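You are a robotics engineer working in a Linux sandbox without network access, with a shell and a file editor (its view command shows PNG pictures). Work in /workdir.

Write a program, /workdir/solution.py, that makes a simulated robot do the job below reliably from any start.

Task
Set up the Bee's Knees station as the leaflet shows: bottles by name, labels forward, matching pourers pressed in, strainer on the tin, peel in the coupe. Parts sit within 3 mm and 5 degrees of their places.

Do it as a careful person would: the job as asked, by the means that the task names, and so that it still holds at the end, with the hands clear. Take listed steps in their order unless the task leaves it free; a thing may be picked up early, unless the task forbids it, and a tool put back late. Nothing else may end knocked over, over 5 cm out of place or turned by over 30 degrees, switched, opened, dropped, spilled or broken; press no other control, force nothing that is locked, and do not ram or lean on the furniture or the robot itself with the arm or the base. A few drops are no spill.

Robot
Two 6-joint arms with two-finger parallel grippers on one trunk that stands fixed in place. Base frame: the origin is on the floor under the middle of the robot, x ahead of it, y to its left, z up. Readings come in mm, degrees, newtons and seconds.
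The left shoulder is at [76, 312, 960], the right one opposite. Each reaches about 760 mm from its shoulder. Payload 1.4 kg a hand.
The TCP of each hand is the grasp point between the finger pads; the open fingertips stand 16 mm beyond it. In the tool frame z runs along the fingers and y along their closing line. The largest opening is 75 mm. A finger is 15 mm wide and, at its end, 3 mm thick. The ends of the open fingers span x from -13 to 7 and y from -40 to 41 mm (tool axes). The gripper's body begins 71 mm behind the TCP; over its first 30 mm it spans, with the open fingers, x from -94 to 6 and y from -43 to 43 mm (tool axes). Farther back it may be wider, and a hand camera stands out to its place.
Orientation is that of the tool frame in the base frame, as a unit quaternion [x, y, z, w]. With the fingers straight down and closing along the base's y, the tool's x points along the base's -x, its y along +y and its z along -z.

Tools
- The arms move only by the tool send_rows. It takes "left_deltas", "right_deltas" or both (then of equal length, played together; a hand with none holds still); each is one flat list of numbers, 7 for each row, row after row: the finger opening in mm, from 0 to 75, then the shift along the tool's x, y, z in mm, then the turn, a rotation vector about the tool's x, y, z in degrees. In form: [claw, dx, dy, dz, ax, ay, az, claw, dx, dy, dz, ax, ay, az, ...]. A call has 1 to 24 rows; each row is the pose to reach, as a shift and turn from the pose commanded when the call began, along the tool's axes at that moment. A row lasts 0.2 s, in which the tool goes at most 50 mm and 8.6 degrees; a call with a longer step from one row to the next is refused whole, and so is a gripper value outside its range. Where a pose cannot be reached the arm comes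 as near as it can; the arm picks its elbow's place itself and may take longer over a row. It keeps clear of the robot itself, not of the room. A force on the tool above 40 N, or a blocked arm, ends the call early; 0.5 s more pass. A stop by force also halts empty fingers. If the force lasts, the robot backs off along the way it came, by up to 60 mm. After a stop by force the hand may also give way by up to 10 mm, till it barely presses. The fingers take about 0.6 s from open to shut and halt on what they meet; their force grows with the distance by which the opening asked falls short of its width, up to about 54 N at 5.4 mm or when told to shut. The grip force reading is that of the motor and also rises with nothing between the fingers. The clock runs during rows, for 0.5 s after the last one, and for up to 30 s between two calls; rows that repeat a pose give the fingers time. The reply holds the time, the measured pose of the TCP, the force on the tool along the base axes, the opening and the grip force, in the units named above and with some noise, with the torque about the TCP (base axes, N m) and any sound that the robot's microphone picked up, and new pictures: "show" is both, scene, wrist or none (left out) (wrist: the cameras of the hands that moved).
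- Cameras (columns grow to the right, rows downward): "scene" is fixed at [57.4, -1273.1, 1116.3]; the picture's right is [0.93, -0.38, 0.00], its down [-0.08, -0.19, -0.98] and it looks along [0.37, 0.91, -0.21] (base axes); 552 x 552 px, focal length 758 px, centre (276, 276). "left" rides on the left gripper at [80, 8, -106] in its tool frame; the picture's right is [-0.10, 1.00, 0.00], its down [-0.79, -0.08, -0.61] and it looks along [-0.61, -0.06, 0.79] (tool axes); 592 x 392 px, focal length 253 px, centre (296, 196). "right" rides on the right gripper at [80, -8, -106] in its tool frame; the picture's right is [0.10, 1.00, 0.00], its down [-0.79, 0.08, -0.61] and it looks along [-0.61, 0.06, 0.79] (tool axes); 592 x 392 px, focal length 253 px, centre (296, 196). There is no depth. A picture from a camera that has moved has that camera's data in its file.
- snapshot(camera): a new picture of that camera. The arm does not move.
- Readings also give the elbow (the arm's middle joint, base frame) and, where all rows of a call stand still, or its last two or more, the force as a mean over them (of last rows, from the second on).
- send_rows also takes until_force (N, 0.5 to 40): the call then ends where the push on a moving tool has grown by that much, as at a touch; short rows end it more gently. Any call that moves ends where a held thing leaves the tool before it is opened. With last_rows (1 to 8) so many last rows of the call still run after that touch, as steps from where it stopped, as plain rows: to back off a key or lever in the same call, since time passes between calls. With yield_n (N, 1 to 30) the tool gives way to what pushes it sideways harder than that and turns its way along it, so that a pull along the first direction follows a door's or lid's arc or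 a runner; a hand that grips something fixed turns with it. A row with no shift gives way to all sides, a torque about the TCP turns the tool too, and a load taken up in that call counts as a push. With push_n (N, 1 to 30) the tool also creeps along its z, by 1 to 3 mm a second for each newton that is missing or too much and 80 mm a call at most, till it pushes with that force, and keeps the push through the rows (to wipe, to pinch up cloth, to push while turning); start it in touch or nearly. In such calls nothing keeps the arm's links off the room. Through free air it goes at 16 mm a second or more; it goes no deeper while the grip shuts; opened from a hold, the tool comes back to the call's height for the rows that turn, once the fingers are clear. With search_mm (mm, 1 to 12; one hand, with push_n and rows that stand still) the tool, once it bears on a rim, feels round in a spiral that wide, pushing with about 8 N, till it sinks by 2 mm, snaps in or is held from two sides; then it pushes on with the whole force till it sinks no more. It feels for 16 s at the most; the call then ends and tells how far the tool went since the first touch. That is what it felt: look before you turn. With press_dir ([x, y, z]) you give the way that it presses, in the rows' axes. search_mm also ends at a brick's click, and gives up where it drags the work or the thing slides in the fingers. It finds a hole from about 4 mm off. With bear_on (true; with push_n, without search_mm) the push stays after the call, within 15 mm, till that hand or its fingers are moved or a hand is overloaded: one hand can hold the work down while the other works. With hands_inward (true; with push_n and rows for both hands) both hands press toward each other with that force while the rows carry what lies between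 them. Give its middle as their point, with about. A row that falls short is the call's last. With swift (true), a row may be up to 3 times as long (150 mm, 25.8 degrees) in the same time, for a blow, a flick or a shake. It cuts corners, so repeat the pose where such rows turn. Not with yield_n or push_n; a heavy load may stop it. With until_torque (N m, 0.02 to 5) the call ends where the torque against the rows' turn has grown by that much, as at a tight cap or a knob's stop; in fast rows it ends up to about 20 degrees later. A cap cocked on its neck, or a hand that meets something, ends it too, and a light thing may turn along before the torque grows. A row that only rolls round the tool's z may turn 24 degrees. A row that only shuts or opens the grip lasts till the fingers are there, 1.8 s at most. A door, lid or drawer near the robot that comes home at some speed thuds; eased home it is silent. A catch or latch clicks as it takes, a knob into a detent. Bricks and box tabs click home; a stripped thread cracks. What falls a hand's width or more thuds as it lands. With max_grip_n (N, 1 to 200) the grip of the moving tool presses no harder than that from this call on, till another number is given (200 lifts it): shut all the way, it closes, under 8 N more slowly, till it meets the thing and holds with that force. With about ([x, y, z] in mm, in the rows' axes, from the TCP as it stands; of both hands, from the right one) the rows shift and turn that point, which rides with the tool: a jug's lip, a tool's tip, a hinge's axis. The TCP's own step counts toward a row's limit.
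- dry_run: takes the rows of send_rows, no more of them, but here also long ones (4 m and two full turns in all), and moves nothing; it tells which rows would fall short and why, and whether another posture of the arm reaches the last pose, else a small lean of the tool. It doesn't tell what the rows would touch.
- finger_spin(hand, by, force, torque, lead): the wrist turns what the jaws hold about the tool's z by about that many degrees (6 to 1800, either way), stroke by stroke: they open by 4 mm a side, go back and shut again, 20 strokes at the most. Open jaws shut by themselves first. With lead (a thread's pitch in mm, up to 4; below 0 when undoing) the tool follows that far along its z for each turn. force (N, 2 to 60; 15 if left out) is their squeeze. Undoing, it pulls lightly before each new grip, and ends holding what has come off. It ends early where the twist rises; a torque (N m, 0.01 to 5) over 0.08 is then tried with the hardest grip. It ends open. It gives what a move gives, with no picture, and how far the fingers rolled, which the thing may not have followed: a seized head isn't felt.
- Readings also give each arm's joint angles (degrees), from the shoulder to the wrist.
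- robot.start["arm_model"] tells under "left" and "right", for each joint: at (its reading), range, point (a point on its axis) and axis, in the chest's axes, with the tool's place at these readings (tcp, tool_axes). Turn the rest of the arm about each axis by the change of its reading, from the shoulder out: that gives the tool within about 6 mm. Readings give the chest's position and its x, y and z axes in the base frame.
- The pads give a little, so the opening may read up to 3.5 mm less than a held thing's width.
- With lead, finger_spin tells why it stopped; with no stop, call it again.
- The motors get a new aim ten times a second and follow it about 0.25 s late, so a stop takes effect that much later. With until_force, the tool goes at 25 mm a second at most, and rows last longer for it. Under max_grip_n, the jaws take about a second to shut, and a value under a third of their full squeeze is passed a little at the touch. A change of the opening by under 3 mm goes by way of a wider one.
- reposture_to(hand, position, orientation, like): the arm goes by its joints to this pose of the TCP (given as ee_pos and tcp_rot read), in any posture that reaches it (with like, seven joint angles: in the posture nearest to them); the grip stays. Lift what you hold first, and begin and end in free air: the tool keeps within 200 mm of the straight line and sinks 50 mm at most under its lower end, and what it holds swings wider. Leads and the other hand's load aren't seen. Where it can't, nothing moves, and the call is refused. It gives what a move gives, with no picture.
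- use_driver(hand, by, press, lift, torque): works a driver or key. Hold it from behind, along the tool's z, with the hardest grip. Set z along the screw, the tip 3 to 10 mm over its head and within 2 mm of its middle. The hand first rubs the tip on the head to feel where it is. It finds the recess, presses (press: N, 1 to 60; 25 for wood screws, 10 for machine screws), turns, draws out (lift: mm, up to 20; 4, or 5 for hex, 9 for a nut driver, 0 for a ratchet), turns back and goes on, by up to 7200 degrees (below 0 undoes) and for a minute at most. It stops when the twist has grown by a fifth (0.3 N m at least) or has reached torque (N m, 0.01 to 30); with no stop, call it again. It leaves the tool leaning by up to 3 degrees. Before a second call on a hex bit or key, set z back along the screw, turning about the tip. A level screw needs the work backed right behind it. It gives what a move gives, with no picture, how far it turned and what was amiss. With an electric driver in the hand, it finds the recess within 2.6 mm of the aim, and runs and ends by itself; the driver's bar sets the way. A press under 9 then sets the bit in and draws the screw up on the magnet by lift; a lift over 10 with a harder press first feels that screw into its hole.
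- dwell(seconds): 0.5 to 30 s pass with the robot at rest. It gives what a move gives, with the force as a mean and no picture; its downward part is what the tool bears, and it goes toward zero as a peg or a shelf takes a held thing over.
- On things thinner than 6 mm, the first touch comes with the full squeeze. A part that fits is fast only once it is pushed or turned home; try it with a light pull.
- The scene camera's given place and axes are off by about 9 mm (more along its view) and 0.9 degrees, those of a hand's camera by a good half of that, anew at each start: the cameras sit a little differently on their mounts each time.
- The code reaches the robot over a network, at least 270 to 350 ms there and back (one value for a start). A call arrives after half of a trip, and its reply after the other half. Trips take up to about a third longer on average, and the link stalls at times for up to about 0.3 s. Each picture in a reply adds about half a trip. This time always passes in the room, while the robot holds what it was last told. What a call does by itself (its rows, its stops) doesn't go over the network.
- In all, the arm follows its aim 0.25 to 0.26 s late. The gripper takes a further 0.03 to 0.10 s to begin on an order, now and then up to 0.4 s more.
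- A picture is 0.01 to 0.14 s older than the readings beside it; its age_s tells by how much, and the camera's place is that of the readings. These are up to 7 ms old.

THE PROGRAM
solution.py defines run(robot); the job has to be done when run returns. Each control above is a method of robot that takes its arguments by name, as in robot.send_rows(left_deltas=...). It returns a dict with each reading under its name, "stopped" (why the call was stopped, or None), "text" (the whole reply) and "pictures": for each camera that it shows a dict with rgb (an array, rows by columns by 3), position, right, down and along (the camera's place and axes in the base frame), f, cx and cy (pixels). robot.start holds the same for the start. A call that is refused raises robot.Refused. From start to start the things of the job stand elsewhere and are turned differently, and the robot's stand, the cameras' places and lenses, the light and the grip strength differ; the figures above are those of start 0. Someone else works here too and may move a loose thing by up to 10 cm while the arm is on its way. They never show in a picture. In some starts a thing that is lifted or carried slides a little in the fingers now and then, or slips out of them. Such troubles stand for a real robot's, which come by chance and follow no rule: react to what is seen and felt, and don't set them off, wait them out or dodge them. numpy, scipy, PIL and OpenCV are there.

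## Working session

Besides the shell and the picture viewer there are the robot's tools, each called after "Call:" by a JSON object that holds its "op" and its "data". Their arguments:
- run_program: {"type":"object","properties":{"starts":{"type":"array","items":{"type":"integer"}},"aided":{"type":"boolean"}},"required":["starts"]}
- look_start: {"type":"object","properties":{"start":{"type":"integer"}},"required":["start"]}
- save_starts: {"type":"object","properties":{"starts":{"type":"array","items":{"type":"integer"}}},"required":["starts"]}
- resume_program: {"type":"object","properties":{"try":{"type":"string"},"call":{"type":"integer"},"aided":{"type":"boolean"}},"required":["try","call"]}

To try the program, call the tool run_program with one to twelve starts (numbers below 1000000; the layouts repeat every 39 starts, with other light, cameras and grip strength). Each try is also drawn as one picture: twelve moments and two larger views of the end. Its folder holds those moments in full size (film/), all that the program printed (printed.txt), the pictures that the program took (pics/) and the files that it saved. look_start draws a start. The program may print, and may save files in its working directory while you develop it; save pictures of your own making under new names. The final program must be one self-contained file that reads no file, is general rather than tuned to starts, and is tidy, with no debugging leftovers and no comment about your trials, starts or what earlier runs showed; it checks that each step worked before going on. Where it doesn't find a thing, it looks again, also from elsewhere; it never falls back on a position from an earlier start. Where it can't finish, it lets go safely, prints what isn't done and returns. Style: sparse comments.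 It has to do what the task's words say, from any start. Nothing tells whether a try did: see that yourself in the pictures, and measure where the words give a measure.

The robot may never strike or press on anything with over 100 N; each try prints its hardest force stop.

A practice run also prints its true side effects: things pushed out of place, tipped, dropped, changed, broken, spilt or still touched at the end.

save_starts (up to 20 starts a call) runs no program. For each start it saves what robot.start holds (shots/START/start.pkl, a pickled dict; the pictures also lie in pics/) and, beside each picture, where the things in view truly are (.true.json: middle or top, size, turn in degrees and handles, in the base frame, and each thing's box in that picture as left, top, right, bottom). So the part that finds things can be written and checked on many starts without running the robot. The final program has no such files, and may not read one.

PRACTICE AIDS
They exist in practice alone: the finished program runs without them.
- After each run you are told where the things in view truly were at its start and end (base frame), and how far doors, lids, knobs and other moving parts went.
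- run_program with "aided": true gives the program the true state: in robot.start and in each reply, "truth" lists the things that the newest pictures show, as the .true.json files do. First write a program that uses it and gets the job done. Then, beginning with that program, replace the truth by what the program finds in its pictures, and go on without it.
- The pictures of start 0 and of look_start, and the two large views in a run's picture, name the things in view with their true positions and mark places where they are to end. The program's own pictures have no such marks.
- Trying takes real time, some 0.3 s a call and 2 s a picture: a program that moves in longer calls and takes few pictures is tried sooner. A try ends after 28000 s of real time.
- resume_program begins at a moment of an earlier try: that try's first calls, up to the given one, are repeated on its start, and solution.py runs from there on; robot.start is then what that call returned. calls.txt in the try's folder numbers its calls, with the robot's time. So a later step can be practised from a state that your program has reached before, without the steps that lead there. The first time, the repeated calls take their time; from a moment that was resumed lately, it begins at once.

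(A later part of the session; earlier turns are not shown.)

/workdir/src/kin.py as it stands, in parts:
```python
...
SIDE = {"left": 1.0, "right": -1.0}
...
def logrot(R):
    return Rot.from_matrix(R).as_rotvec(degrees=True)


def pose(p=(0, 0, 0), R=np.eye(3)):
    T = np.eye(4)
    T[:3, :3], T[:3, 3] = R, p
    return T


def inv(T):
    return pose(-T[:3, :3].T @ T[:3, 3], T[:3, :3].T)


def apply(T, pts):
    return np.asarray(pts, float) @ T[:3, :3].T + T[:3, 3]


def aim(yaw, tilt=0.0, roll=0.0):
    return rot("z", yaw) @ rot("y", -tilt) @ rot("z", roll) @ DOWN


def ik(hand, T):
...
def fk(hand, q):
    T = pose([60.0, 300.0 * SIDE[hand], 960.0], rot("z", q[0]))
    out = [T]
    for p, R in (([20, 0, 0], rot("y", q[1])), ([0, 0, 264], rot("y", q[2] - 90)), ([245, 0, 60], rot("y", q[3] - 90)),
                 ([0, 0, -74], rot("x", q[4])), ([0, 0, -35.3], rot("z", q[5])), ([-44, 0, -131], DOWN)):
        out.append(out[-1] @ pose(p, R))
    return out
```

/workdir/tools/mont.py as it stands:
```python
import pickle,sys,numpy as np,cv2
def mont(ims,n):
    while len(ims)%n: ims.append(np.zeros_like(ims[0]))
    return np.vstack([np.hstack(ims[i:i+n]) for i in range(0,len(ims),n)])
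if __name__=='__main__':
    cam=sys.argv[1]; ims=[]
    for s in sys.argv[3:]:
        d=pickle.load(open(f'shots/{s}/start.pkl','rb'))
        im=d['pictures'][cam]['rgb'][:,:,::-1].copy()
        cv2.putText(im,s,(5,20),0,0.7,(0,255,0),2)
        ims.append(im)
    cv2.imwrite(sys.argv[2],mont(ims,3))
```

Call:
{"op": "run_program", "data": {"starts": [26], "aided": true}}

```text
start 26: the program ran to its end; ended at 37 s after 19 calls; force stops 0; side effects: none; picture: runs/004_start26/film.png
truly, at the start (base frame, mm): station board middle [380.0, -47.0, 752.0], turned -86.0 degrees; gin service bottle middle [545.0, 206.0, 825.0], turned -97.0 degrees; lemon service bottle middle [453.0, 325.0, 825.0], turned 2.0 degrees; honey service bottle middle [388.0, 176.0, 825.0], turned -96.0 degrees; gold shaking tin middle [637.0, -445.0, 800.0], turned -13.0 degrees; gold strainer middle [377.0, -365.0, 746.0], turned -180.0 degrees; gold jigger middle [372.0, 252.0, 786.0], turned -82.0 degrees; service coupe middle [335.0, 392.0, 799.0], turned 110.0 degrees; lemon peel curl middle [391.0, -464.0, 752.0], turned -62.0 degrees; green pourer middle [400.0, -259.0, 788.0], turned -90.0 degrees; yellow pourer middle [283.0, -266.0, 782.0], turned 23.0 degrees; orange pourer middle [481.0, -373.0, 754.0], turned 2.0 degrees; pourer holder middle [400.0, -260.0, 752.0], turned -90.0 degrees; station leaflet middle [614.0, -49.0, 873.0], turned -90.0 degrees; peel dish middle [393.0, -463.0, 744.0], turned -82.0 degrees
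truly, at the end (base frame, mm): station board middle [380.0, -47.0, 752.0], turned -86.0 degrees; gin service bottle middle [545.0, 206.0, 825.0], turned -97.0 degrees; lemon service bottle middle [453.0, 325.0, 825.0], turned 2.0 degrees; honey service bottle middle [388.0, 176.0, 825.0], turned -96.0 degrees; gold shaking tin middle [637.0, -445.0, 800.0], turned -13.0 degrees; gold strainer middle [377.0, -365.0, 746.0], turned -180.0 degrees; gold jigger middle [372.0, 252.0, 786.0], turned -82.0 degrees; service coupe middle [335.0, 392.0, 799.0], turned 110.0 degrees; lemon peel curl middle [391.0, -464.0, 752.0], turned -62.0 degrees; green pourer middle [400.0, -259.0, 788.0], turned -90.0 degrees; yellow pourer middle [283.0, -266.0, 782.0], turned 23.0 degrees; orange pourer middle [481.0, -373.0, 754.0], turned 2.0 degrees; peel dish middle [393.0, -463.0, 744.0], turned -82.0 degrees; pourer holder middle [400.0, -260.0, 752.0], turned -90.0 degrees; cobbler cap middle [330.0, -780.0, 752.0], turned -90.0 degrees; cobbler dome middle [540.0, -800.0, 770.0], turned -90.0 degrees
 short': 'row 1 (row 1: joint 4 at its end (1 is at the shoulder); short by 242.0 mm and 0.0 degrees; no clear posture reaches the last pose from here)', 'truth': [{'name': 'station board', 'centre': [380.0, -47.0, 752.0], 'size': [300.0, 200.0, 24.0], 'yaw': -86.0, 'tilt': 0, 'foot_top_z': [740.0, 764.0]}, {'name': 'gin service bottle', 'centre': [545.0, 206.0, 825.0], 'size': [53.0, 53.0, 170.0], 'yaw': -97.0, 'tilt': 0, 'foot_top_z': [740.0, 910.0]}, {'name': 'lemon service bottle', 'centre': [453.0, 325.0, 825.0], 'size': [53.0, 53.0, 170.0], 'yaw': 2.0, 'tilt': 0, 'foot_top_z': [740.0, 910.0]}, {'name': 'honey service bottle', 'centre': [388.0, 176.0, 825.0], 'size': [53.0, 53.0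, 170.0], 'yaw': -96.0, 'tilt': 0, 'foot_top_z': [740.0, 910.0]}, {'name': 'gold shaking tin', 'centre': [637.0, -445.0, 800.0], 'size': [76.0, 74.0, 120.0], 'yaw': -13.0, 'tilt': 0, 'foot_top_z': [740.0, 860.0]}, {'name': 'gold strainer', 'centre': [377.0, -365.0, 746.0], 'size': [145.0, 93.0, 12.0], 'yaw': -180.0, 'tilt': 0, 'foot_top_z': [740.0, 752.0]}, {'name': 'gold jigger', 'centre': [372.0, 252.0, 786.0], 'size': [47.0, 47.0, 93.0], 'yaw': -82.0, 'tilt': 0, 'foot_top_z': [740.0, 833.0]}, {'name': 'service coupe', 'centre': [335.0, 392.0, 799.0], 'size': [89.0, 87.0, 118.0], 'yaw': 110.0, 'tilt': 0, 'foot_top_z': [740.0, 858.0]}, {'name': 'lemon peel curl', 'centre': [391.0, -464.0, 752.0], 'size': [31.0, 16.0, 16.0], 'yaw': -62.0, 'tilt': 176, 'foot_top_z': [743.0, 761.0]}, {'name': 'green pourer', 'centre': [400.0, -259.0, 788.0], 'size': [32.0, 30.0, 83.0], 'yaw': -90.0, 'tilt': 0, 'foot_top_z': [746.0, 829.0]}, {'name': 'yellow pourer', 'centre': [283.0, -266.0, 782.0], 'size': [32.0, 30.0, 83.0], 'yaw': 23.0, 'tilt': 0, 'foot_top_z': [740.0, 823.0]}, {'name': 'orange pourer', 'centre': [481.0, -373.0, 754.0], 'size': [32.0, 30.0, 83.0], 'yaw': 2.0, 'tilt': 90, 'foot_top_z': [732.0, 776.0]}, {'name': 'peel dish', 'centre': [393.0, -463.0, 744.0], 'size': [64.0, 62.0, 8.0], 'yaw': -82.0, 'tilt': 0, 'foot_top_z': [740.0, 748.0]}, {'name': 'pourer holder', 'centre': [400.0, -260.0, 752.0], 'size': [50.0, 190.0, 24.0], 'yaw': -90.0, 'tilt': 0, 'foot_top_z': [740.0, 764.0]}, {'name': 'cobbler cap', 'centre': [330.0, -780.0, 752.0], 'size': [43.0, 43.0, 24.0], 'yaw': -90.0, 'tilt': 0, 'foot_top_z': [740.0, 764.0]}, {'name': 'cobbler dome', 'centre': [540.0, -800.0, 770.0], 'size': [79.0, 77.0, 60.0], 'yaw': -90.0, 'tilt': 0, 'foot_top_z': [740.0, 800.0]}], 'pictures':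 {}}
```

```bash
cd /workdir; ls runs/004_start26 runs/004_start26/pics runs/004_start26/film| tr '\n' ' '; cut -c1-400 runs/004_start26/printed.txt; head -5 runs/004_start26/calls.txt | cut -c1-200
```

```text
['Refused', 'start']
dict_keys(['stopped', 'text', 'clock', 'left_ee_pos', 'left_tcp_rot', 'left_wrist_force', 'left_moment', 'left_grip_width', 'left_grip_force', 'left_joint angles', 'left_elbow', 'right_ee_pos', 'right_tcp_rot', 'right_wrist_force', 'right_moment', 'right_grip_width', 'right_grip_force', 'right_joint angles', 'right_elbow', 'chest position', 'chest axes', 'truth', 'pictures', 'arm_model'])
left q [ 6.  3. 97. 80. -0. -6.] [-5.7, 3.1, 0.0, 97.1, 80.1, 90.5, -5.5] err [-0.9 -0.2 -0.7] [0.5 0.5 0.2] [-0.2, -0.8, -0.3] None 2.1
right q [ 31.4   8.9  96.8  48.1 -15.1 -27.9] [31.2, 9.1, 0.0, 96.9, 48.1, 104.8, 27.8] err [-0.5 -0.5 -2.4] [0.  0.5 0. ] [0.8, 0.9, 0.2] None 4.0
clock: 4.0
left_ee_pos: [299.1, 329.7, 999.3]
left_tcp_rot: [-0.002, 1.0, 0.004, -0.004]
left_wrist_force: [0.3, -0.4, -0.4]
left_moment: [0.07, 0.0, -0.02]
left_grip_width: 75.0
left_grip_force: 0.0
left_joint angles: [-5.7, 3.1, 0.0, 97.1, 80.1, 90.5, -5.5]
left_elbow: [94.0, 302.9, 1223.8]
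right_ee_pos: [399.5, -120.5, 977.6]
right_tcp_rot: [0.0, 0.967, 0.0, 0.255]
right_wrist_force: [0.8, 0.9, 0.2]
right_moment: [0.05, 0.0, -0.03]
right_grip_width: 75.0
right_grip_force: 0.0
right_joint angles: [31.2, 9.1, 0.0, 96.9, 48.1, 104.8, 27.8]
right_elbow: [113.0, -267.9, 1221.1]
right joints allow a turn about the tool's z of: [90.0, -150.0]
chest position: [0.0, -0.1, 959.9]
chest axes: [[1.0, 0.0, 0.0], [0.0, 1.0, 0.0], [0.0, 0.0, 1.0]]
right q [12.6 25.3 71.1 38.6 -1.8 -1.8] [12.6, 25.5, 0.0, 69.8, 39.7, 92.1, 2.1] err [ 0.4 -0.9  4. ] [-0.   0.  -0.3] [0.2, 0.7, 0.2] None 6.4
right q [22.4 32.1 60.8 42.9 -8.7 -8.8] [22.1, 31.9, 0.0, 60.6, 42.9, 98.4, 8.5] err [ 0.7 -2.1  2.8] [ 0.1 -0.2  0.2] [-1.2, -1.6, -1.8] None 8.2
right q [ 31.   45.6  37.7  53.6 -14.7 -15.2] [31.0, 45.5, 0.0, 37.3, 53.9, 104.5, 15.0] err [-0.6  0.9  3.2] [ 0.1 -0.2  0.2] [-8.2, -5.6, -4.6] None 10.0
unreachable [ 38.25585634  59.84864755  13.76078511  65.01560166 -19.55740993
 -20.80855962] -14.866107522458492
right q [ 40.3  48.6  50.6  40.  -20.9 -22.5] [40.3, 48.6, 0.0, 49.5, 40.8, 110.8, 22.3] err [0.4 0.7 5.2] [ 0.1 -0.2  0.2] [0.4, 0.2, 1.8] None 12.0
right q [ 32.9  34.3  75.1  27.9 -15.9 -16.6] [32.9, 34.4, 0.0, 75.3, 27.9, 106.2, 16.9] err [-0.5 -0.9 -1.9] [-0.2  0.1 -0.4] [1.3, 1.2, -0.4] None 13.8
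right q [23.9 25.2 89.3 21.3 -9.8 -9.9] [23.9, 25.4, 0.0, 89.8, 21.1, 100.0, 10.1] err [-1.2 -1.1 -4.2] [-0.2  0.4 -0.4] [4.4, 1.8, 0.4] None 15.6
right q [13.5 19.5 97.5 18.1 -2.5 -2.5] [13.5, 20.2, 0.0, 97.2, 18.2, 92.8, 2.7] err [ 1.1 -0.5 -3.6] [-0.2  0.4 -0.4] [2.1, 0.5, -0.7] None 17.4
right q [ 17.   27.4 102.8  15.   -4.   -5.7] [17.1, 27.3, 0.0, 102.2, 15.4, 94.1, 5.8] err [1.8 0.8 3.1] [ 0.  -0.3 -0. ] [-0.2, 0.7, -0.1] None 19.2
right q [ 24.7  31.7  95.9  18.3  -8.3 -12.1] [24.6, 31.3, 0.0, 96.2, 18.2, 98.1, 12.0] err [-0.2 -0.4  1.9] [ 0.3 -0.2  0.2] [-0.9, -1.3, 0.9] None 20.9
right q [ 36.5  44.2  74.5  29.2 -14.8 -22.2] [36.3, 43.6, 0.0, 75.2, 28.9, 104.5, 22.0] err [-0.2 -1.4  1.7] [ 0.3 -0.   0.2] [-2.1, -2.3, -0.2] None 22.9
unreachable [ 28.94239159  67.17612059  13.76078511  99.0630943   -0.
 -28.94239159] -11.063094299932686
right q [ 30.7  49.6  63.5  66.9  -0.  -30.7] [30.9, 48.8, 0.0, 64.6, 66.3, 90.4, 30.4] err [-1.3 -1.1  0.9] [-0.2 -0.5  0.5] [-1.3, -2.0, -0.2] None 25.1
right q [ 30.7  48.5  54.   77.5  -0.  -30.7] [30.9, 48.3, 0.0, 55.9, 76.2, 90.4, 30.6] err [-2.5 -1.  -6.5] [-0.6  0.2  0.3] [-0.5, -0.8, -1.6] None 26.9
right q [-6.6 38.9 70.5 70.5 -0.   6.6] [-6.3, 37.6, 0.0, 71.8, 70.0, 90.6, -6.1] err [-2.1  0.9  3.7] [-0.7 -0.7 -0.2] [-2.9, -0.3, 0.0] None 29.8
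right q [-8.7 41.8 84.5 53.7 -0.   8.7] [-8.4, 41.2, 0.0, 84.7, 53.6, 90.6, -8.3] err [0.9 0.4 2.6] [-0.7 -0.3 -0.1] [0.1, 0.0, 0.1] None 31.8
right q [-21.7  47.2  79.7  53.1  -0.   21.7] [-21.9, 46.3, 0.0, 81.0, 52.5, 90.5, -21.7] err [-3.3 -1.3  1.4] [-0.6  0.  -0.2] [-2.4, 0.7, 0.3] None 33.8
right q [-21.7  41.3  66.6  72.1  -0.   21.7] [-21.7, 40.3, 0.0, 68.7, 71.4, 90.1, -21.6] err [-4.8  2.3 -2.1] [ 0.1  0.5 -0.1] [-3.4, 1.5, -1.6] None 35.8
{'stopped': None, 'text': 'right hand would fall short: row 1 (row 1: joint 4 at its end (1 is at the shoulder); short by 242.0 mm and 0.0 degrees; no clear posture reaches the last pose from here)', 'right hand would fall short': 'row 1 (row 1: joint 4 at its end (1 is at the shoulder); short by 242.0 mm and 0.0 degrees; no clear posture reaches the last pose from here)', 'truth': [{'name': 'stat
1 2.1 s send_rows
2 4.0 s send_rows
3 6.4 s send_rows
4 8.2 s send_rows
5 10.0 s send_rows
```

View /workdir/runs/004_start26/film.png

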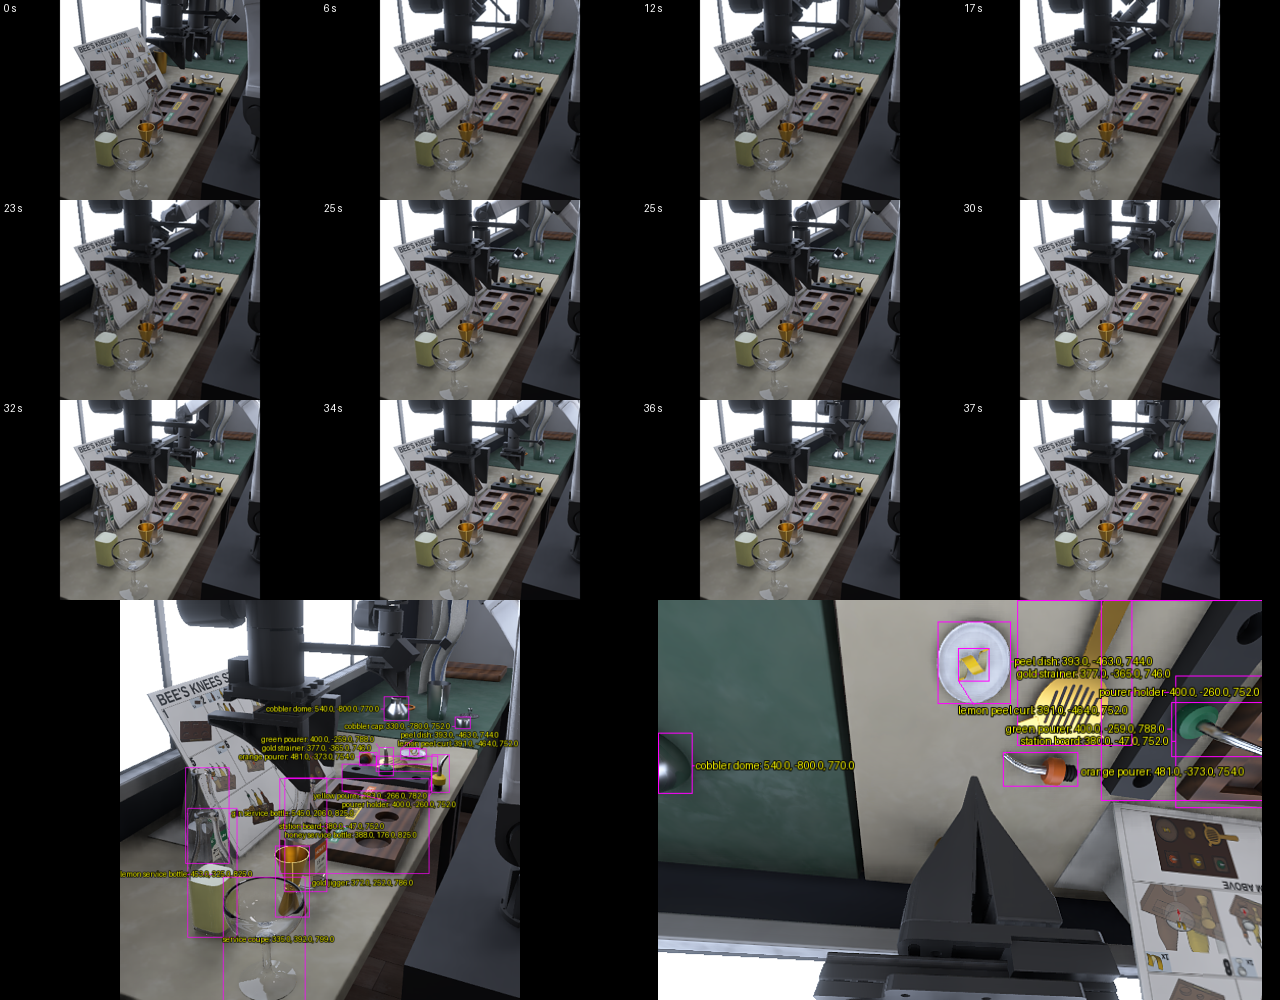

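```bash
cd /workdir; cat > tools/pm.py <<'E'
# usage: pm.py out ncols scale rot file...
import sys,cv2,numpy as np
sys.path.insert(0,'/workdir/tools')
from mont import mont
out,n,sc,rt=sys.argv[1],int(sys.argv[2]),float(sys.argv[3]),int(sys.argv[4])
ims=[]
for f in sys.argv[5:]:
    im=cv2.imread(f)
    if rt: im=im[::-1,::-1].copy()
    im=cv2.resize(im,None,fx=sc,fy=sc,interpolation=cv2.INTER_CUBIC if sc>1 else cv2.INTER_AREA)
    cv2.putText(im,f.split('/')[-1][:-4],(5,15),0,0.5,(0,255,0),1)
    ims.append(im)
H=max(i.shape[0] for i in ims);W=max(i.shape[1] for i in ims)
ims=[cv2.copyMakeBorder(i,0,H-i.shape[0],0,W-i.shape[1],0) for i in ims]
cv2.imwrite(out,mont(ims,n))
E
cd runs/004_start26/pics; python3 /workdir/tools/pm.py /workdir/v/a.png 2 1.6 1 006_right.png 005_right.png 009_right.png 011_right.png 015_right.png 014_right.png
```

```text
(no output)
```

View /workdir/v/a.png

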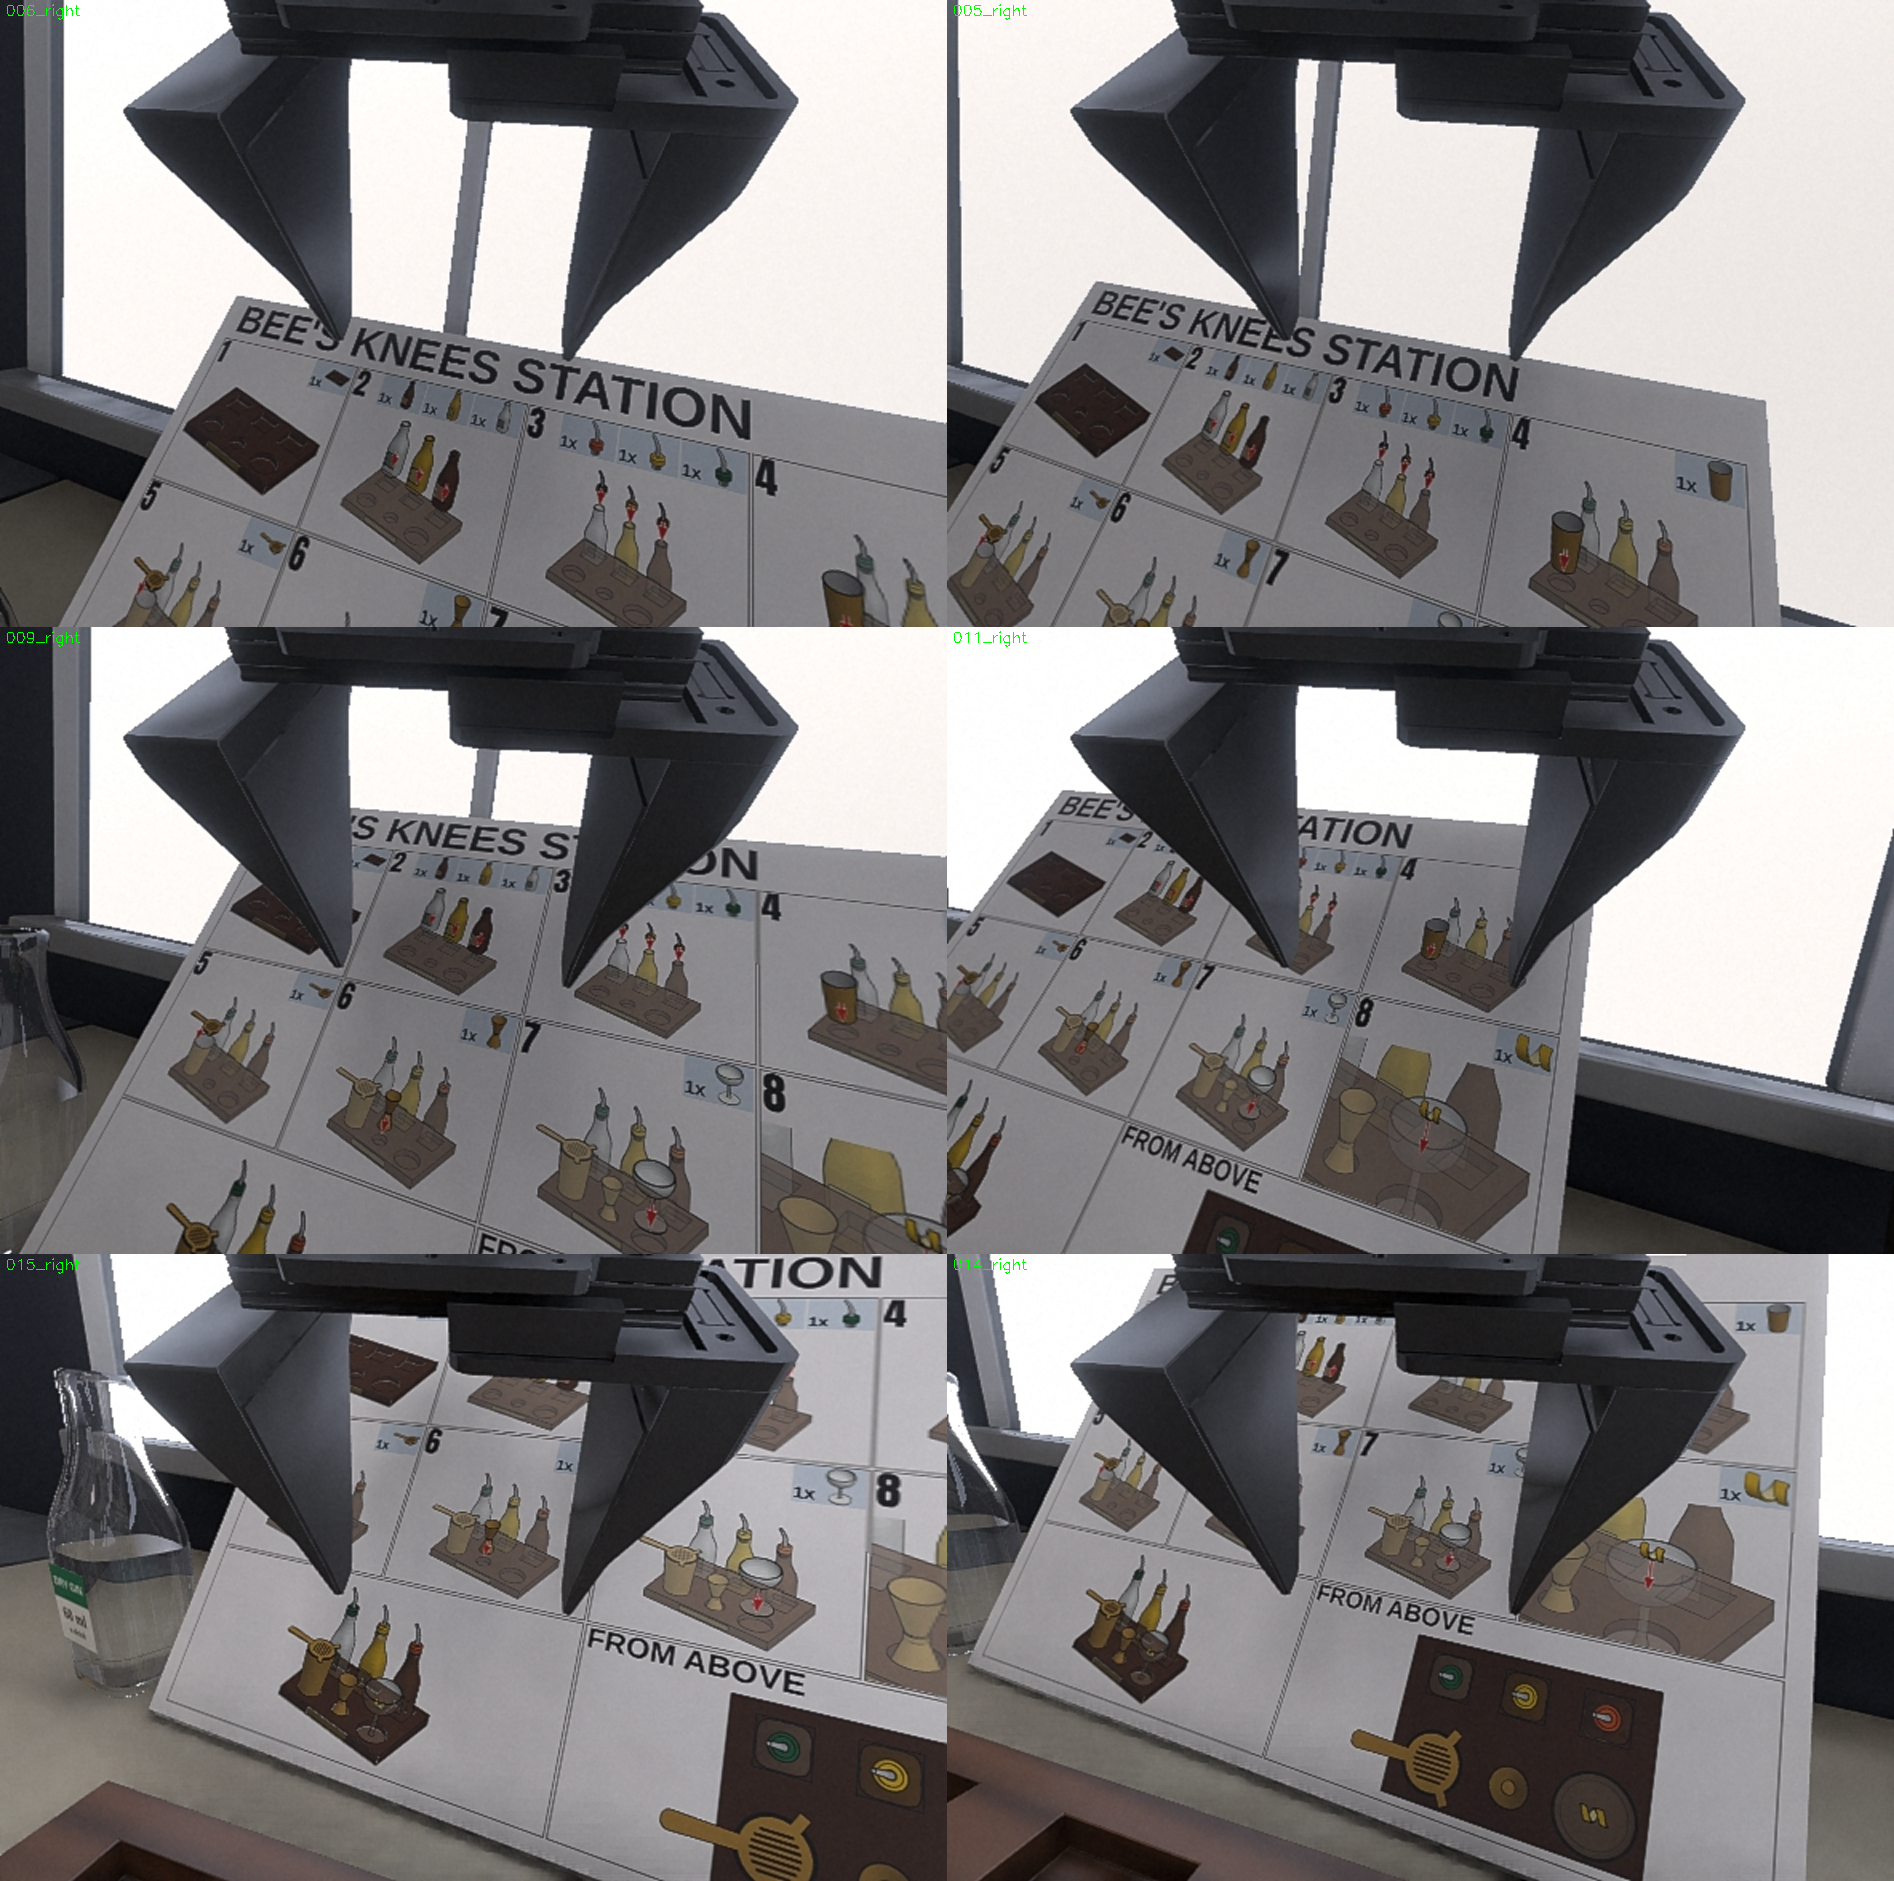

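```bash
cd /workdir/runs/004_start26/pics; python3 /workdir/tools/pm.py /workdir/v/a.png 2 1.5 1 017_right.png 019_right.png 020_right.png 021_right.png
```

```text
(no output)
```

View /workdir/v/a.png

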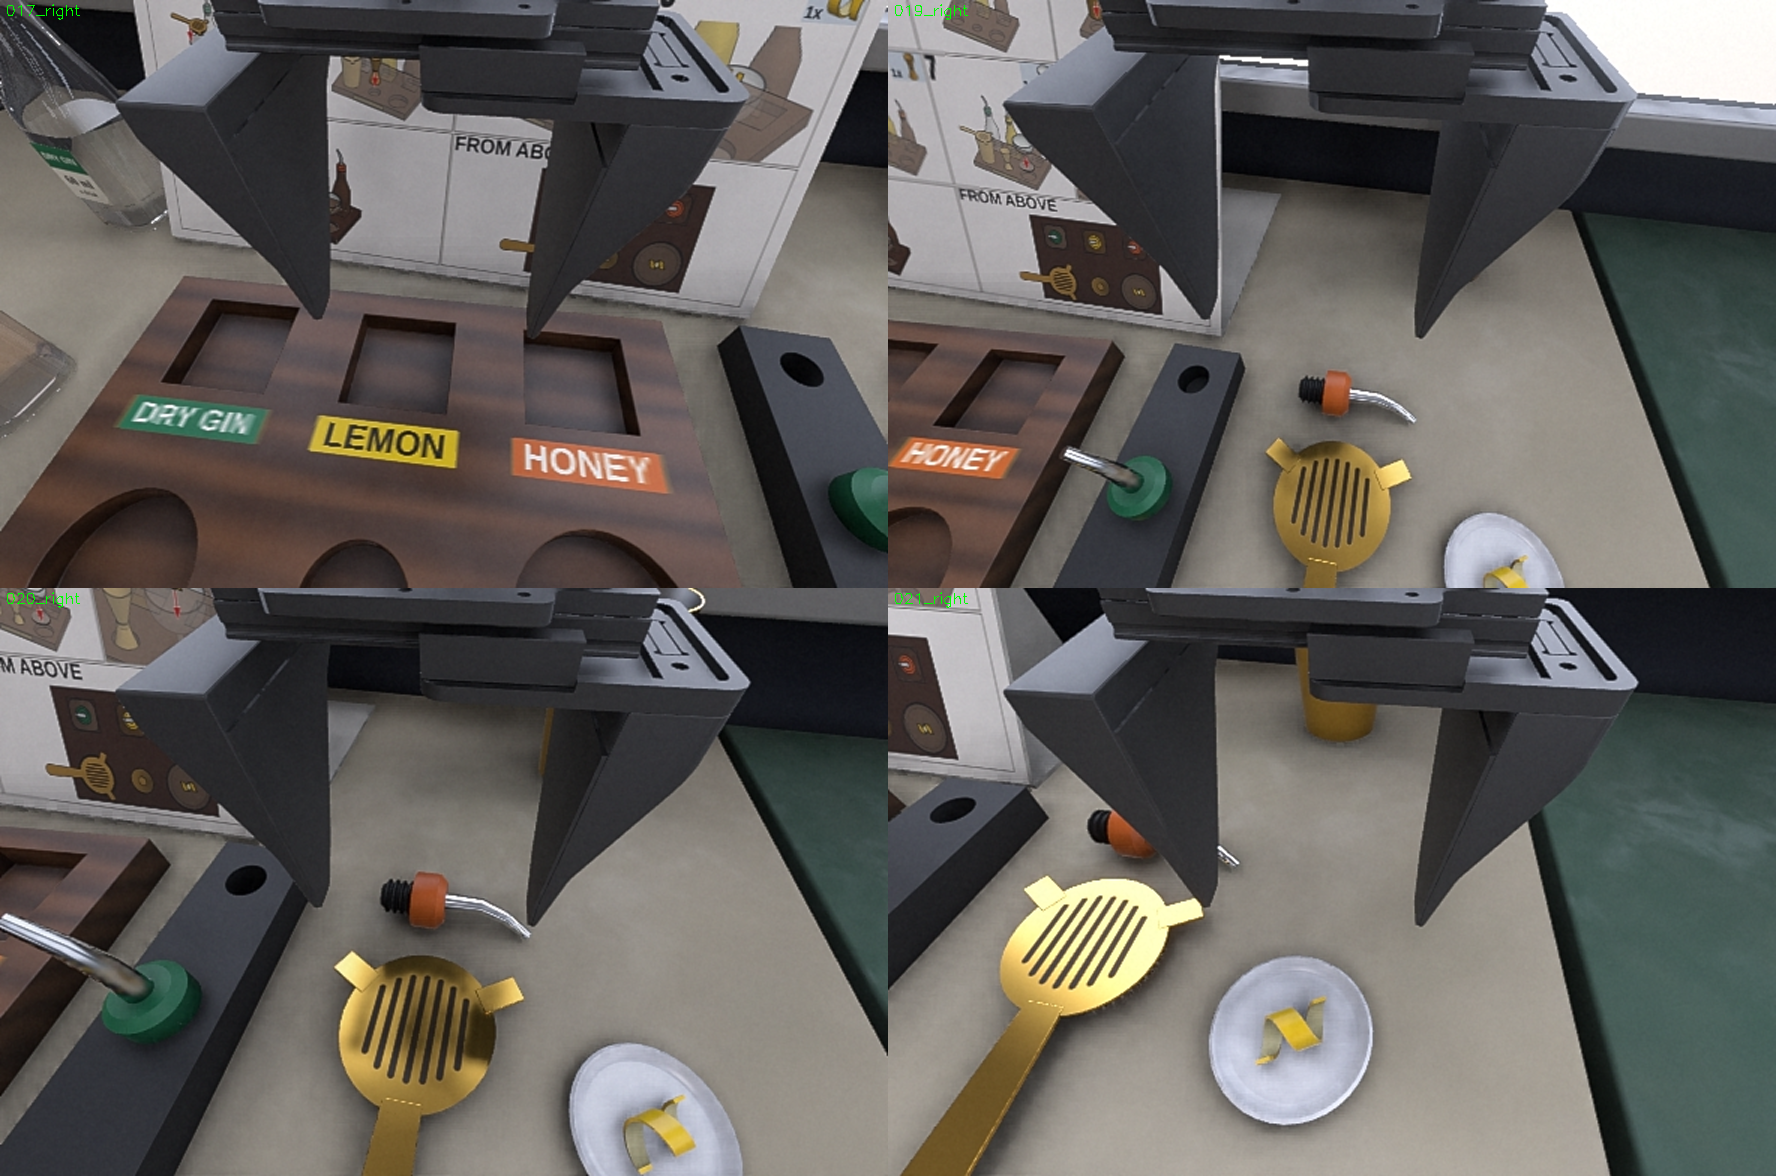

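```bash
cd /workdir; cat > tools/rect0.py <<'E'
import pickle,numpy as np,cv2
outs=[]
for s,src in ((26,[(224,47),(496,82),(423,214),(226,201)]),(9,[(197,8),(469,39),(405,181),(208,177)])):
    d=pickle.load(open(f'shots/{s}/start.pkl','rb'))
    im=d['pictures']['right']['rgb'][:,:,::-1]
    # board coords: x right, y back
    dst=np.float32([(150,-100),(-150,-100),(-150,100),(150,100)])
    dst=np.c_[(dst[:,0]+160)*3,(110-dst[:,1])*3].astype(np.float32)
    H=cv2.getPerspectiveTransform(np.float32(src),dst)
    o=cv2.warpPerspective(im,H,(960,660),flags=cv2.INTER_CUBIC)
    for x in range(-150,151,10):
        for y in range(-100,101,10): cv2.circle(o,((x+160)*3,(110-y)*3),2 if x%50==0 and y%50==0 else 0,(0,255,0),-1)
    outs.append(o)
cv2.imwrite('v/a.png',np.hstack(outs))
E
python3 tools/rect0.py
```

```text
(no output)
```

View /workdir/v/a.png

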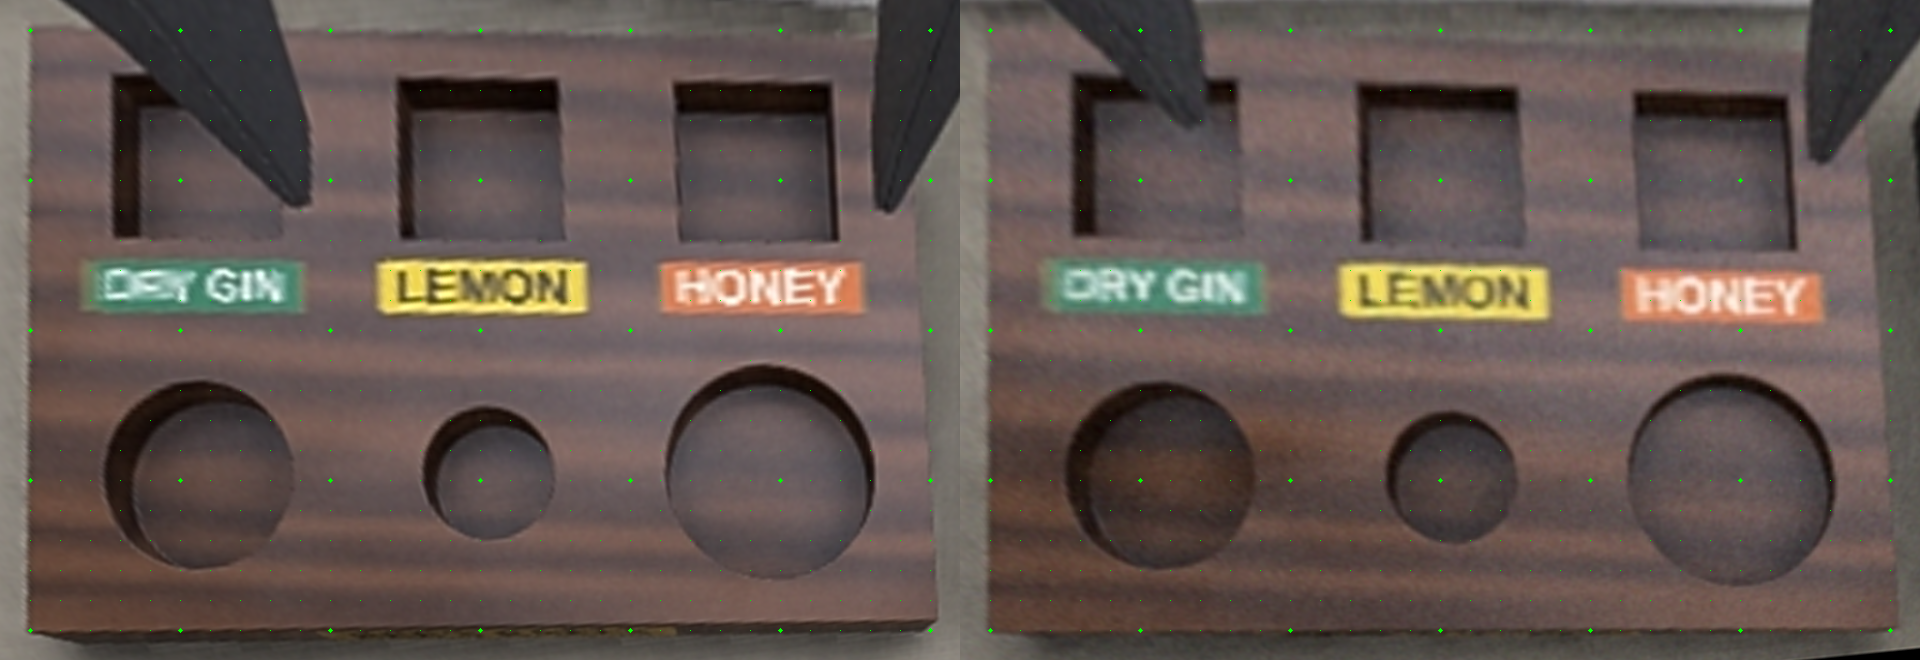

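```bash
cd /workdir; cat > src/explore2.py <<'E'
import pickle, sys, os, time
def run(robot):
    log=[]; st=robot.start; t0=time.time()
    tr={t['name']:t for t in st['truth']}
    b=np.array(tr['station board']['centre'])
    rng=np.random.default_rng(int(b[0]*7+abs(b[1])))
    def meas(r,h): return pose(r[h+'_ee_pos'],Rot.from_quat(r[h+'_tcp_rot']).as_matrix())
    cmd={h:meas(st,h) for h in SIDE}
    mount={}
    for h in SIDE:
        p=st['pictures'][h]; mount[h]=inv(cmd[h])@pose(p['position'],np.c_[p['right'],p['down'],p['along']])
    def go(h,T,show='wrist',claw=75):
        q1,m=ik(h,T); q0,_=ik(h,cmd[h])
        n=2
        while True:
            Ts=[fk(h,q0+(q1-q0)*i/n)[-1] for i in range(n+1)]
            if all(np.linalg.norm(a[:3,3]-c[:3,3])<40 and np.linalg.norm(logrot(a[:3,:3].T@c[:3,:3]))<7 for a,c in zip(Ts,Ts[1:])): break
            n+=1
        Ts=Ts[1:]+[T,T]
        while Ts:
            part,Ts=Ts[:20],Ts[20:]
            rows=[]
            for P in part:
                D=inv(cmd[h])@P; rows+=[claw]+list(D[:3,3])+list(logrot(D[:3,:3]))
            kw={h+'_deltas':[float(x) for x in rows]}
            if show and not Ts: kw['show']=show
            r=robot.send_rows(**kw); cmd[h]=part[-1]
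            if r['stopped']: print('STOP',r['stopped'])
        log.append(((h,T),r)); return r
    log.append(('start',st))
    park={h:pose([250,SIDE[h]*430,1020],aim(SIDE[h]*20,15)) for h in SIDE}
    for h in SIDE: go(h,park[h],None)
    for h in SIDE:
        for claw in (75,50,25,0):
            go(h,pose([400,SIDE[h]*330,1150],aim(0,85)),claw=claw)
        k=0
        while k<22:
            p=np.array([rng.uniform(220,560),SIDE[h]*rng.uniform(-150,380),rng.uniform(960,1080) if h=='left' else rng.uniform(880,1050)])
            T=pose(p,aim(rng.uniform(-100,100),rng.uniform(-25,45),rng.uniform(-60,60)))
            q,m=ik(h,T)
            if m<4: continue
            pts=apply(T,[[-94,45,-71],[-94,-45,-71],[0,40,16],[0,-40,16],[100,0,-90]])
            if pts[:,0].max()>b[0]+130 or pts[:,2].min()<(945 if h=='left' or pts[:,1].max()>b[1]+120 else 865): continue
            c=apply(inv(T@mount[h]),b)
            u,v=c[:2]/c[2]*253
            if c[2]<100 or abs(u)>150 or not -120<v<-50 or np.linalg.norm(c)>480: continue
            go(h,T); k+=1
        go(h,park[h],None)
    pickle.dump(log,open('log.pkl','wb'))
    print('real',time.time()-t0,t0)
E
cat src/kin.py src/explore2.py > solution.py
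```

```text
(no output)
```

Call:
{"op": "run_program", "data": {"starts": [0,4,8,25], "aided": true}}

```text
start 0: the program ran to its end; ended at 186 s after 58 calls; force stops 0; side effects: none; picture: runs/005_start0/film.png
truly, at the start (base frame, mm): station board middle [480.0, -45.0, 752.0], turned -90.0 degrees; gin service bottle middle [663.0, 230.0, 825.0], turned -99.0 degrees; lemon service bottle middle [571.0, 263.0, 825.0], turned 102.0 degrees; honey service bottle middle [546.0, 166.0, 825.0], turned 88.0 degrees; gold shaking tin middle [691.0, -406.0, 800.0], turned -167.0 degrees; gold strainer middle [477.0, -365.0, 746.0], turned -180.0 degrees; gold jigger middle [565.0, 383.0, 786.0], turned 145.0 degrees; service coupe middle [449.0, 294.0, 799.0], turned 175.0 degrees; lemon peel curl middle [420.0, -489.0, 752.0], turned -67.0 degrees; green pourer middle [502.0, -263.0, 788.0], turned -85.0 degrees; yellow pourer middle [432.0, -269.0, 788.0], turned -85.0 degrees; orange pourer middle [572.0, -257.0, 788.0], turned -85.0 degrees; pourer holder middle [502.0, -264.0, 752.0], turned -85.0 degrees; sugar lump middle [430.0, 593.0, 752.0], turned -75.0 degrees; sugar lump middle [430.0, 627.0, 752.0], turned -105.0 degrees; sugar dish middle [430.0, 610.0, 744.0], turned -90.0 degrees
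truly, at the end (base frame, mm): station board middle [480.0, -45.0, 752.0], turned -90.0 degrees; gin service bottle middle [663.0, 230.0, 825.0], turned -99.0 degrees; lemon service bottle middle [571.0, 263.0, 825.0], turned 102.0 degrees; honey service bottle middle [546.0, 166.0, 825.0], turned 88.0 degrees; gold shaking tin middle [691.0, -406.0, 800.0], turned -167.0 degrees; gold strainer middle [477.0, -365.0, 746.0], turned -180.0 degrees; gold jigger middle [565.0, 383.0, 786.0], turned 145.0 degrees; service coupe middle [449.0, 294.0, 799.0], turned 175.0 degrees; lemon peel curl middle [420.0, -489.0, 752.0], turned -67.0 degrees; green pourer middle [502.0, -263.0, 788.0], turned -85.0 degrees; yellow pourer middle [432.0, -269.0, 788.0], turned -85.0 degrees; orange pourer middle [572.0, -257.0, 788.0], turned -85.0 degrees; peel dish middle [421.0, -488.0, 744.0], turned -87.0 degrees; sugar lump middle [430.0, 593.0, 752.0], turned -75.0 degrees; sugar dish middle [430.0, 610.0, 744.0], turned -90.0 degrees; pourer holder middle [502.0, -264.0, 752.0], turned -85.0 degrees
real 100.34379482269287 1798024843.907892

start 4: the program ran to its end; ended at 197 s after 62 calls; force stops 0; side effects: none; picture: runs/005_start4/film.png
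truly, at the start (base frame, mm): station board middle [412.0, -6.0, 752.0], turned -91.0 degrees; gin service bottle middle [520.0, 302.0, 825.0], turned 13.0 degrees; lemon service bottle middle [601.0, 407.0, 825.0], turned 120.0 degrees; honey service bottle middle [419.0, 264.0, 825.0], turned 134.0 degrees; gold shaking tin middle [518.0, -332.0, 800.0], turned -76.0 degrees; gold strainer middle [370.0, -310.0, 746.0], turned 179.0 degrees; gold jigger middle [294.0, 229.0, 786.0], turned 52.0 degrees; service coupe middle [393.0, 423.0, 799.0], turned 0.0 degrees; lemon peel curl middle [431.0, -433.0, 752.0], turned -76.0 degrees; green pourer middle [421.0, -213.0, 788.0], turned -89.0 degrees; yellow pourer middle [351.0, -213.0, 788.0], turned -89.0 degrees; orange pourer middle [491.0, -212.0, 788.0], turned -89.0 degrees; peel dish middle [433.0, -432.0, 744.0], turned -96.0 degrees; pourer holder middle [421.0, -213.0, 752.0], turned -89.0 degrees; cobbler cap middle [330.0, -730.0, 752.0], turned -90.0 degrees; station leaflet middle [630.0, -17.0, 873.0], turned -90.0 degrees
truly, at the end (base frame, mm): station board middle [412.0, -6.0, 752.0], turned -91.0 degrees; gin service bottle middle [520.0, 302.0, 825.0], turned 13.0 degrees; lemon service bottle middle [601.0, 407.0, 825.0], turned 120.0 degrees; honey service bottle middle [419.0, 264.0, 825.0], turned 134.0 degrees; gold shaking tin middle [518.0, -332.0, 800.0], turned -76.0 degrees; gold strainer middle [370.0, -310.0, 746.0], turned 179.0 degrees; gold jigger middle [294.0, 229.0, 786.0], turned 52.0 degrees; service coupe middle [393.0, 423.0, 799.0], turned 0.0 degrees; lemon peel curl middle [431.0, -433.0, 752.0], turned -76.0 degrees; green pourer middle [421.0, -213.0, 788.0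], turned -89.0 degrees; yellow pourer middle [351.0, -213.0, 788.0], turned -89.0 degrees; orange pourer middle [491.0, -212.0, 788.0], turned -89.0 degrees; peel dish middle [433.0, -432.0, 744.0], turned -96.0 degrees; sugar lump middle [330.0, 643.0, 752.0], turned -75.0 degrees; sugar dish middle [330.0, 660.0, 744.0], turned -90.0 degrees; sugar lump middle [330.0, 677.0, 752.0], turned -105.0 degrees
real 107.05740332603455 1798024843.5025275

start 8: the program ran to its end; ended at 198 s after 59 calls; force stops 0; side effects: none; picture: runs/005_start8/film.png
truly, at the start (base frame, mm): station board middle [364.0, -14.0, 752.0], turned -91.0 degrees; gin service bottle middle [483.0, 209.0, 825.0], turned -89.0 degrees; lemon service bottle middle [461.0, 312.0, 825.0], turned 121.0 degrees; honey service bottle middle [309.0, 236.0, 825.0], turned -6.0 degrees; gold shaking tin middle [439.0, -429.0, 800.0], turned 54.0 degrees; gold strainer middle [297.0, -352.0, 746.0], turned -179.0 degrees; gold jigger middle [560.0, 222.0, 786.0], turned 137.0 degrees; service coupe middle [308.0, 377.0, 799.0], turned 28.0 degrees; lemon peel curl middle [304.0, -481.0, 752.0], turned -75.0 degrees; green pourer middle [353.0, -240.0, 788.0], turned -97.0 degrees; yellow pourer middle [238.0, -256.0, 782.0], turned 43.0 degrees; orange pourer middle [423.0, -249.0, 788.0], turned -97.0 degrees; peel dish middle [305.0, -480.0, 744.0], turned -95.0 degrees; pourer holder middle [353.0, -241.0, 752.0], turned -97.0 degrees; station leaflet middle [584.0, -50.0, 873.0], turned -90.0 degrees; cobbler cap middle [280.0, -780.0, 752.0], turned -90.0 degrees
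truly, at the end (base frame, mm): station board middle [364.0, -14.0, 752.0], turned -91.0 degrees; gin service bottle middle [483.0, 209.0, 825.0], turned -89.0 degrees; lemon service bottle middle [461.0, 312.0, 825.0], turned 121.0 degrees; honey service bottle middle [309.0, 236.0, 825.0], turned -6.0 degrees; gold shaking tin middle [439.0, -429.0, 800.0], turned 54.0 degrees; gold strainer middle [297.0, -352.0, 746.0], turned -179.0 degrees; gold jigger middle [560.0, 222.0, 786.0], turned 137.0 degrees; service coupe middle [308.0, 377.0, 799.0], turned 28.0 degrees; lemon peel curl middle [304.0, -481.0, 752.0], turned -75.0 degrees; green pourer middle [353.0, -240.0, 788.0], turned -97.0 degrees; yellow pourer middle [238.0, -256.0, 782.0], turned 43.0 degrees; orange pourer middle [423.0, -249.0, 788.0], turned -97.0 degrees; peel dish middle [305.0, -480.0, 744.0], turned -95.0 degrees; pourer holder middle [353.0, -241.0, 752.0], turned -97.0 degrees; ice guard middle [470.0, 660.0, 796.0], turned -90.0 degrees; cobbler cap middle [280.0, -780.0, 752.0], turned -90.0 degrees
real 106.49878001213074 1798024839.4748316

start 25: the program ran to its end; ended at 193 s after 59 calls; force stops 0; side effects: none; picture: runs/005_start25/film.png
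truly, at the start (base frame, mm): station board middle [458.0, -3.0, 752.0], turned -91.0 degrees; gin service bottle middle [607.0, 283.0, 825.0], turned -81.0 degrees; lemon service bottle middle [513.0, 367.0, 825.0], turned -84.0 degrees; honey service bottle middle [529.0, 275.0, 825.0], turned -16.0 degrees; gold shaking tin middle [644.0, -293.0, 800.0], turned 34.0 degrees; gold strainer middle [416.0, -303.0, 746.0], turned -178.0 degrees; gold jigger middle [366.0, 194.0, 786.0], turned 108.0 degrees; service coupe middle [412.0, 308.0, 799.0], turned -101.0 degrees; lemon peel curl middle [417.0, -420.0, 752.0], turned -87.0 degrees; green pourer middle [450.0, -209.0, 788.0], turned -90.0 degrees; yellow pourer middle [334.0, -220.0, 782.0], turned 1.0 degrees; orange pourer middle [538.0, -301.0, 782.0], turned 87.0 degrees; peel dish middle [419.0, -420.0, 744.0], turned -107.0 degrees; pourer holder middle [450.0, -210.0, 752.0], turned -90.0 degrees; cobbler cap middle [380.0, -730.0, 752.0], turned -90.0 degrees; station leaflet middle [684.0, 0.0, 873.0], turned -90.0 degrees
truly, at the end (base frame, mm): station board middle [458.0, -3.0, 752.0], turned -91.0 degrees; gin service bottle middle [607.0, 283.0, 825.0], turned -81.0 degrees; lemon service bottle middle [513.0, 367.0, 825.0], turned -84.0 degrees; honey service bottle middle [529.0, 275.0, 825.0], turned -16.0 degrees; gold shaking tin middle [644.0, -293.0, 800.0], turned 34.0 degrees; gold strainer middle [416.0, -303.0, 746.0], turned -178.0 degrees; gold jigger middle [366.0, 194.0, 786.0], turned 108.0 degrees; service coupe middle [412.0, 308.0, 799.0], turned -101.0 degrees; lemon peel curl middle [417.0, -420.0, 752.0], turned -87.0 degrees; green pourer middle [450.0, -209.0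, 788.0], turned -90.0 degrees; yellow pourer middle [334.0, -220.0, 782.0], turned 1.0 degrees; orange pourer middle [538.0, -301.0, 782.0], turned 87.0 degrees; peel dish middle [419.0, -420.0, 744.0], turned -107.0 degrees; pourer holder middle [450.0, -210.0, 752.0], turned -90.0 degrees; cobbler cap middle [380.0, -730.0, 752.0], turned -90.0 degrees
real 106.88437223434448 1798024842.6993177
```

```bash
ls /workdir/runs
```

```text
002_start1
004_start26
005_start0
005_start25
005_start4
005_start8
```

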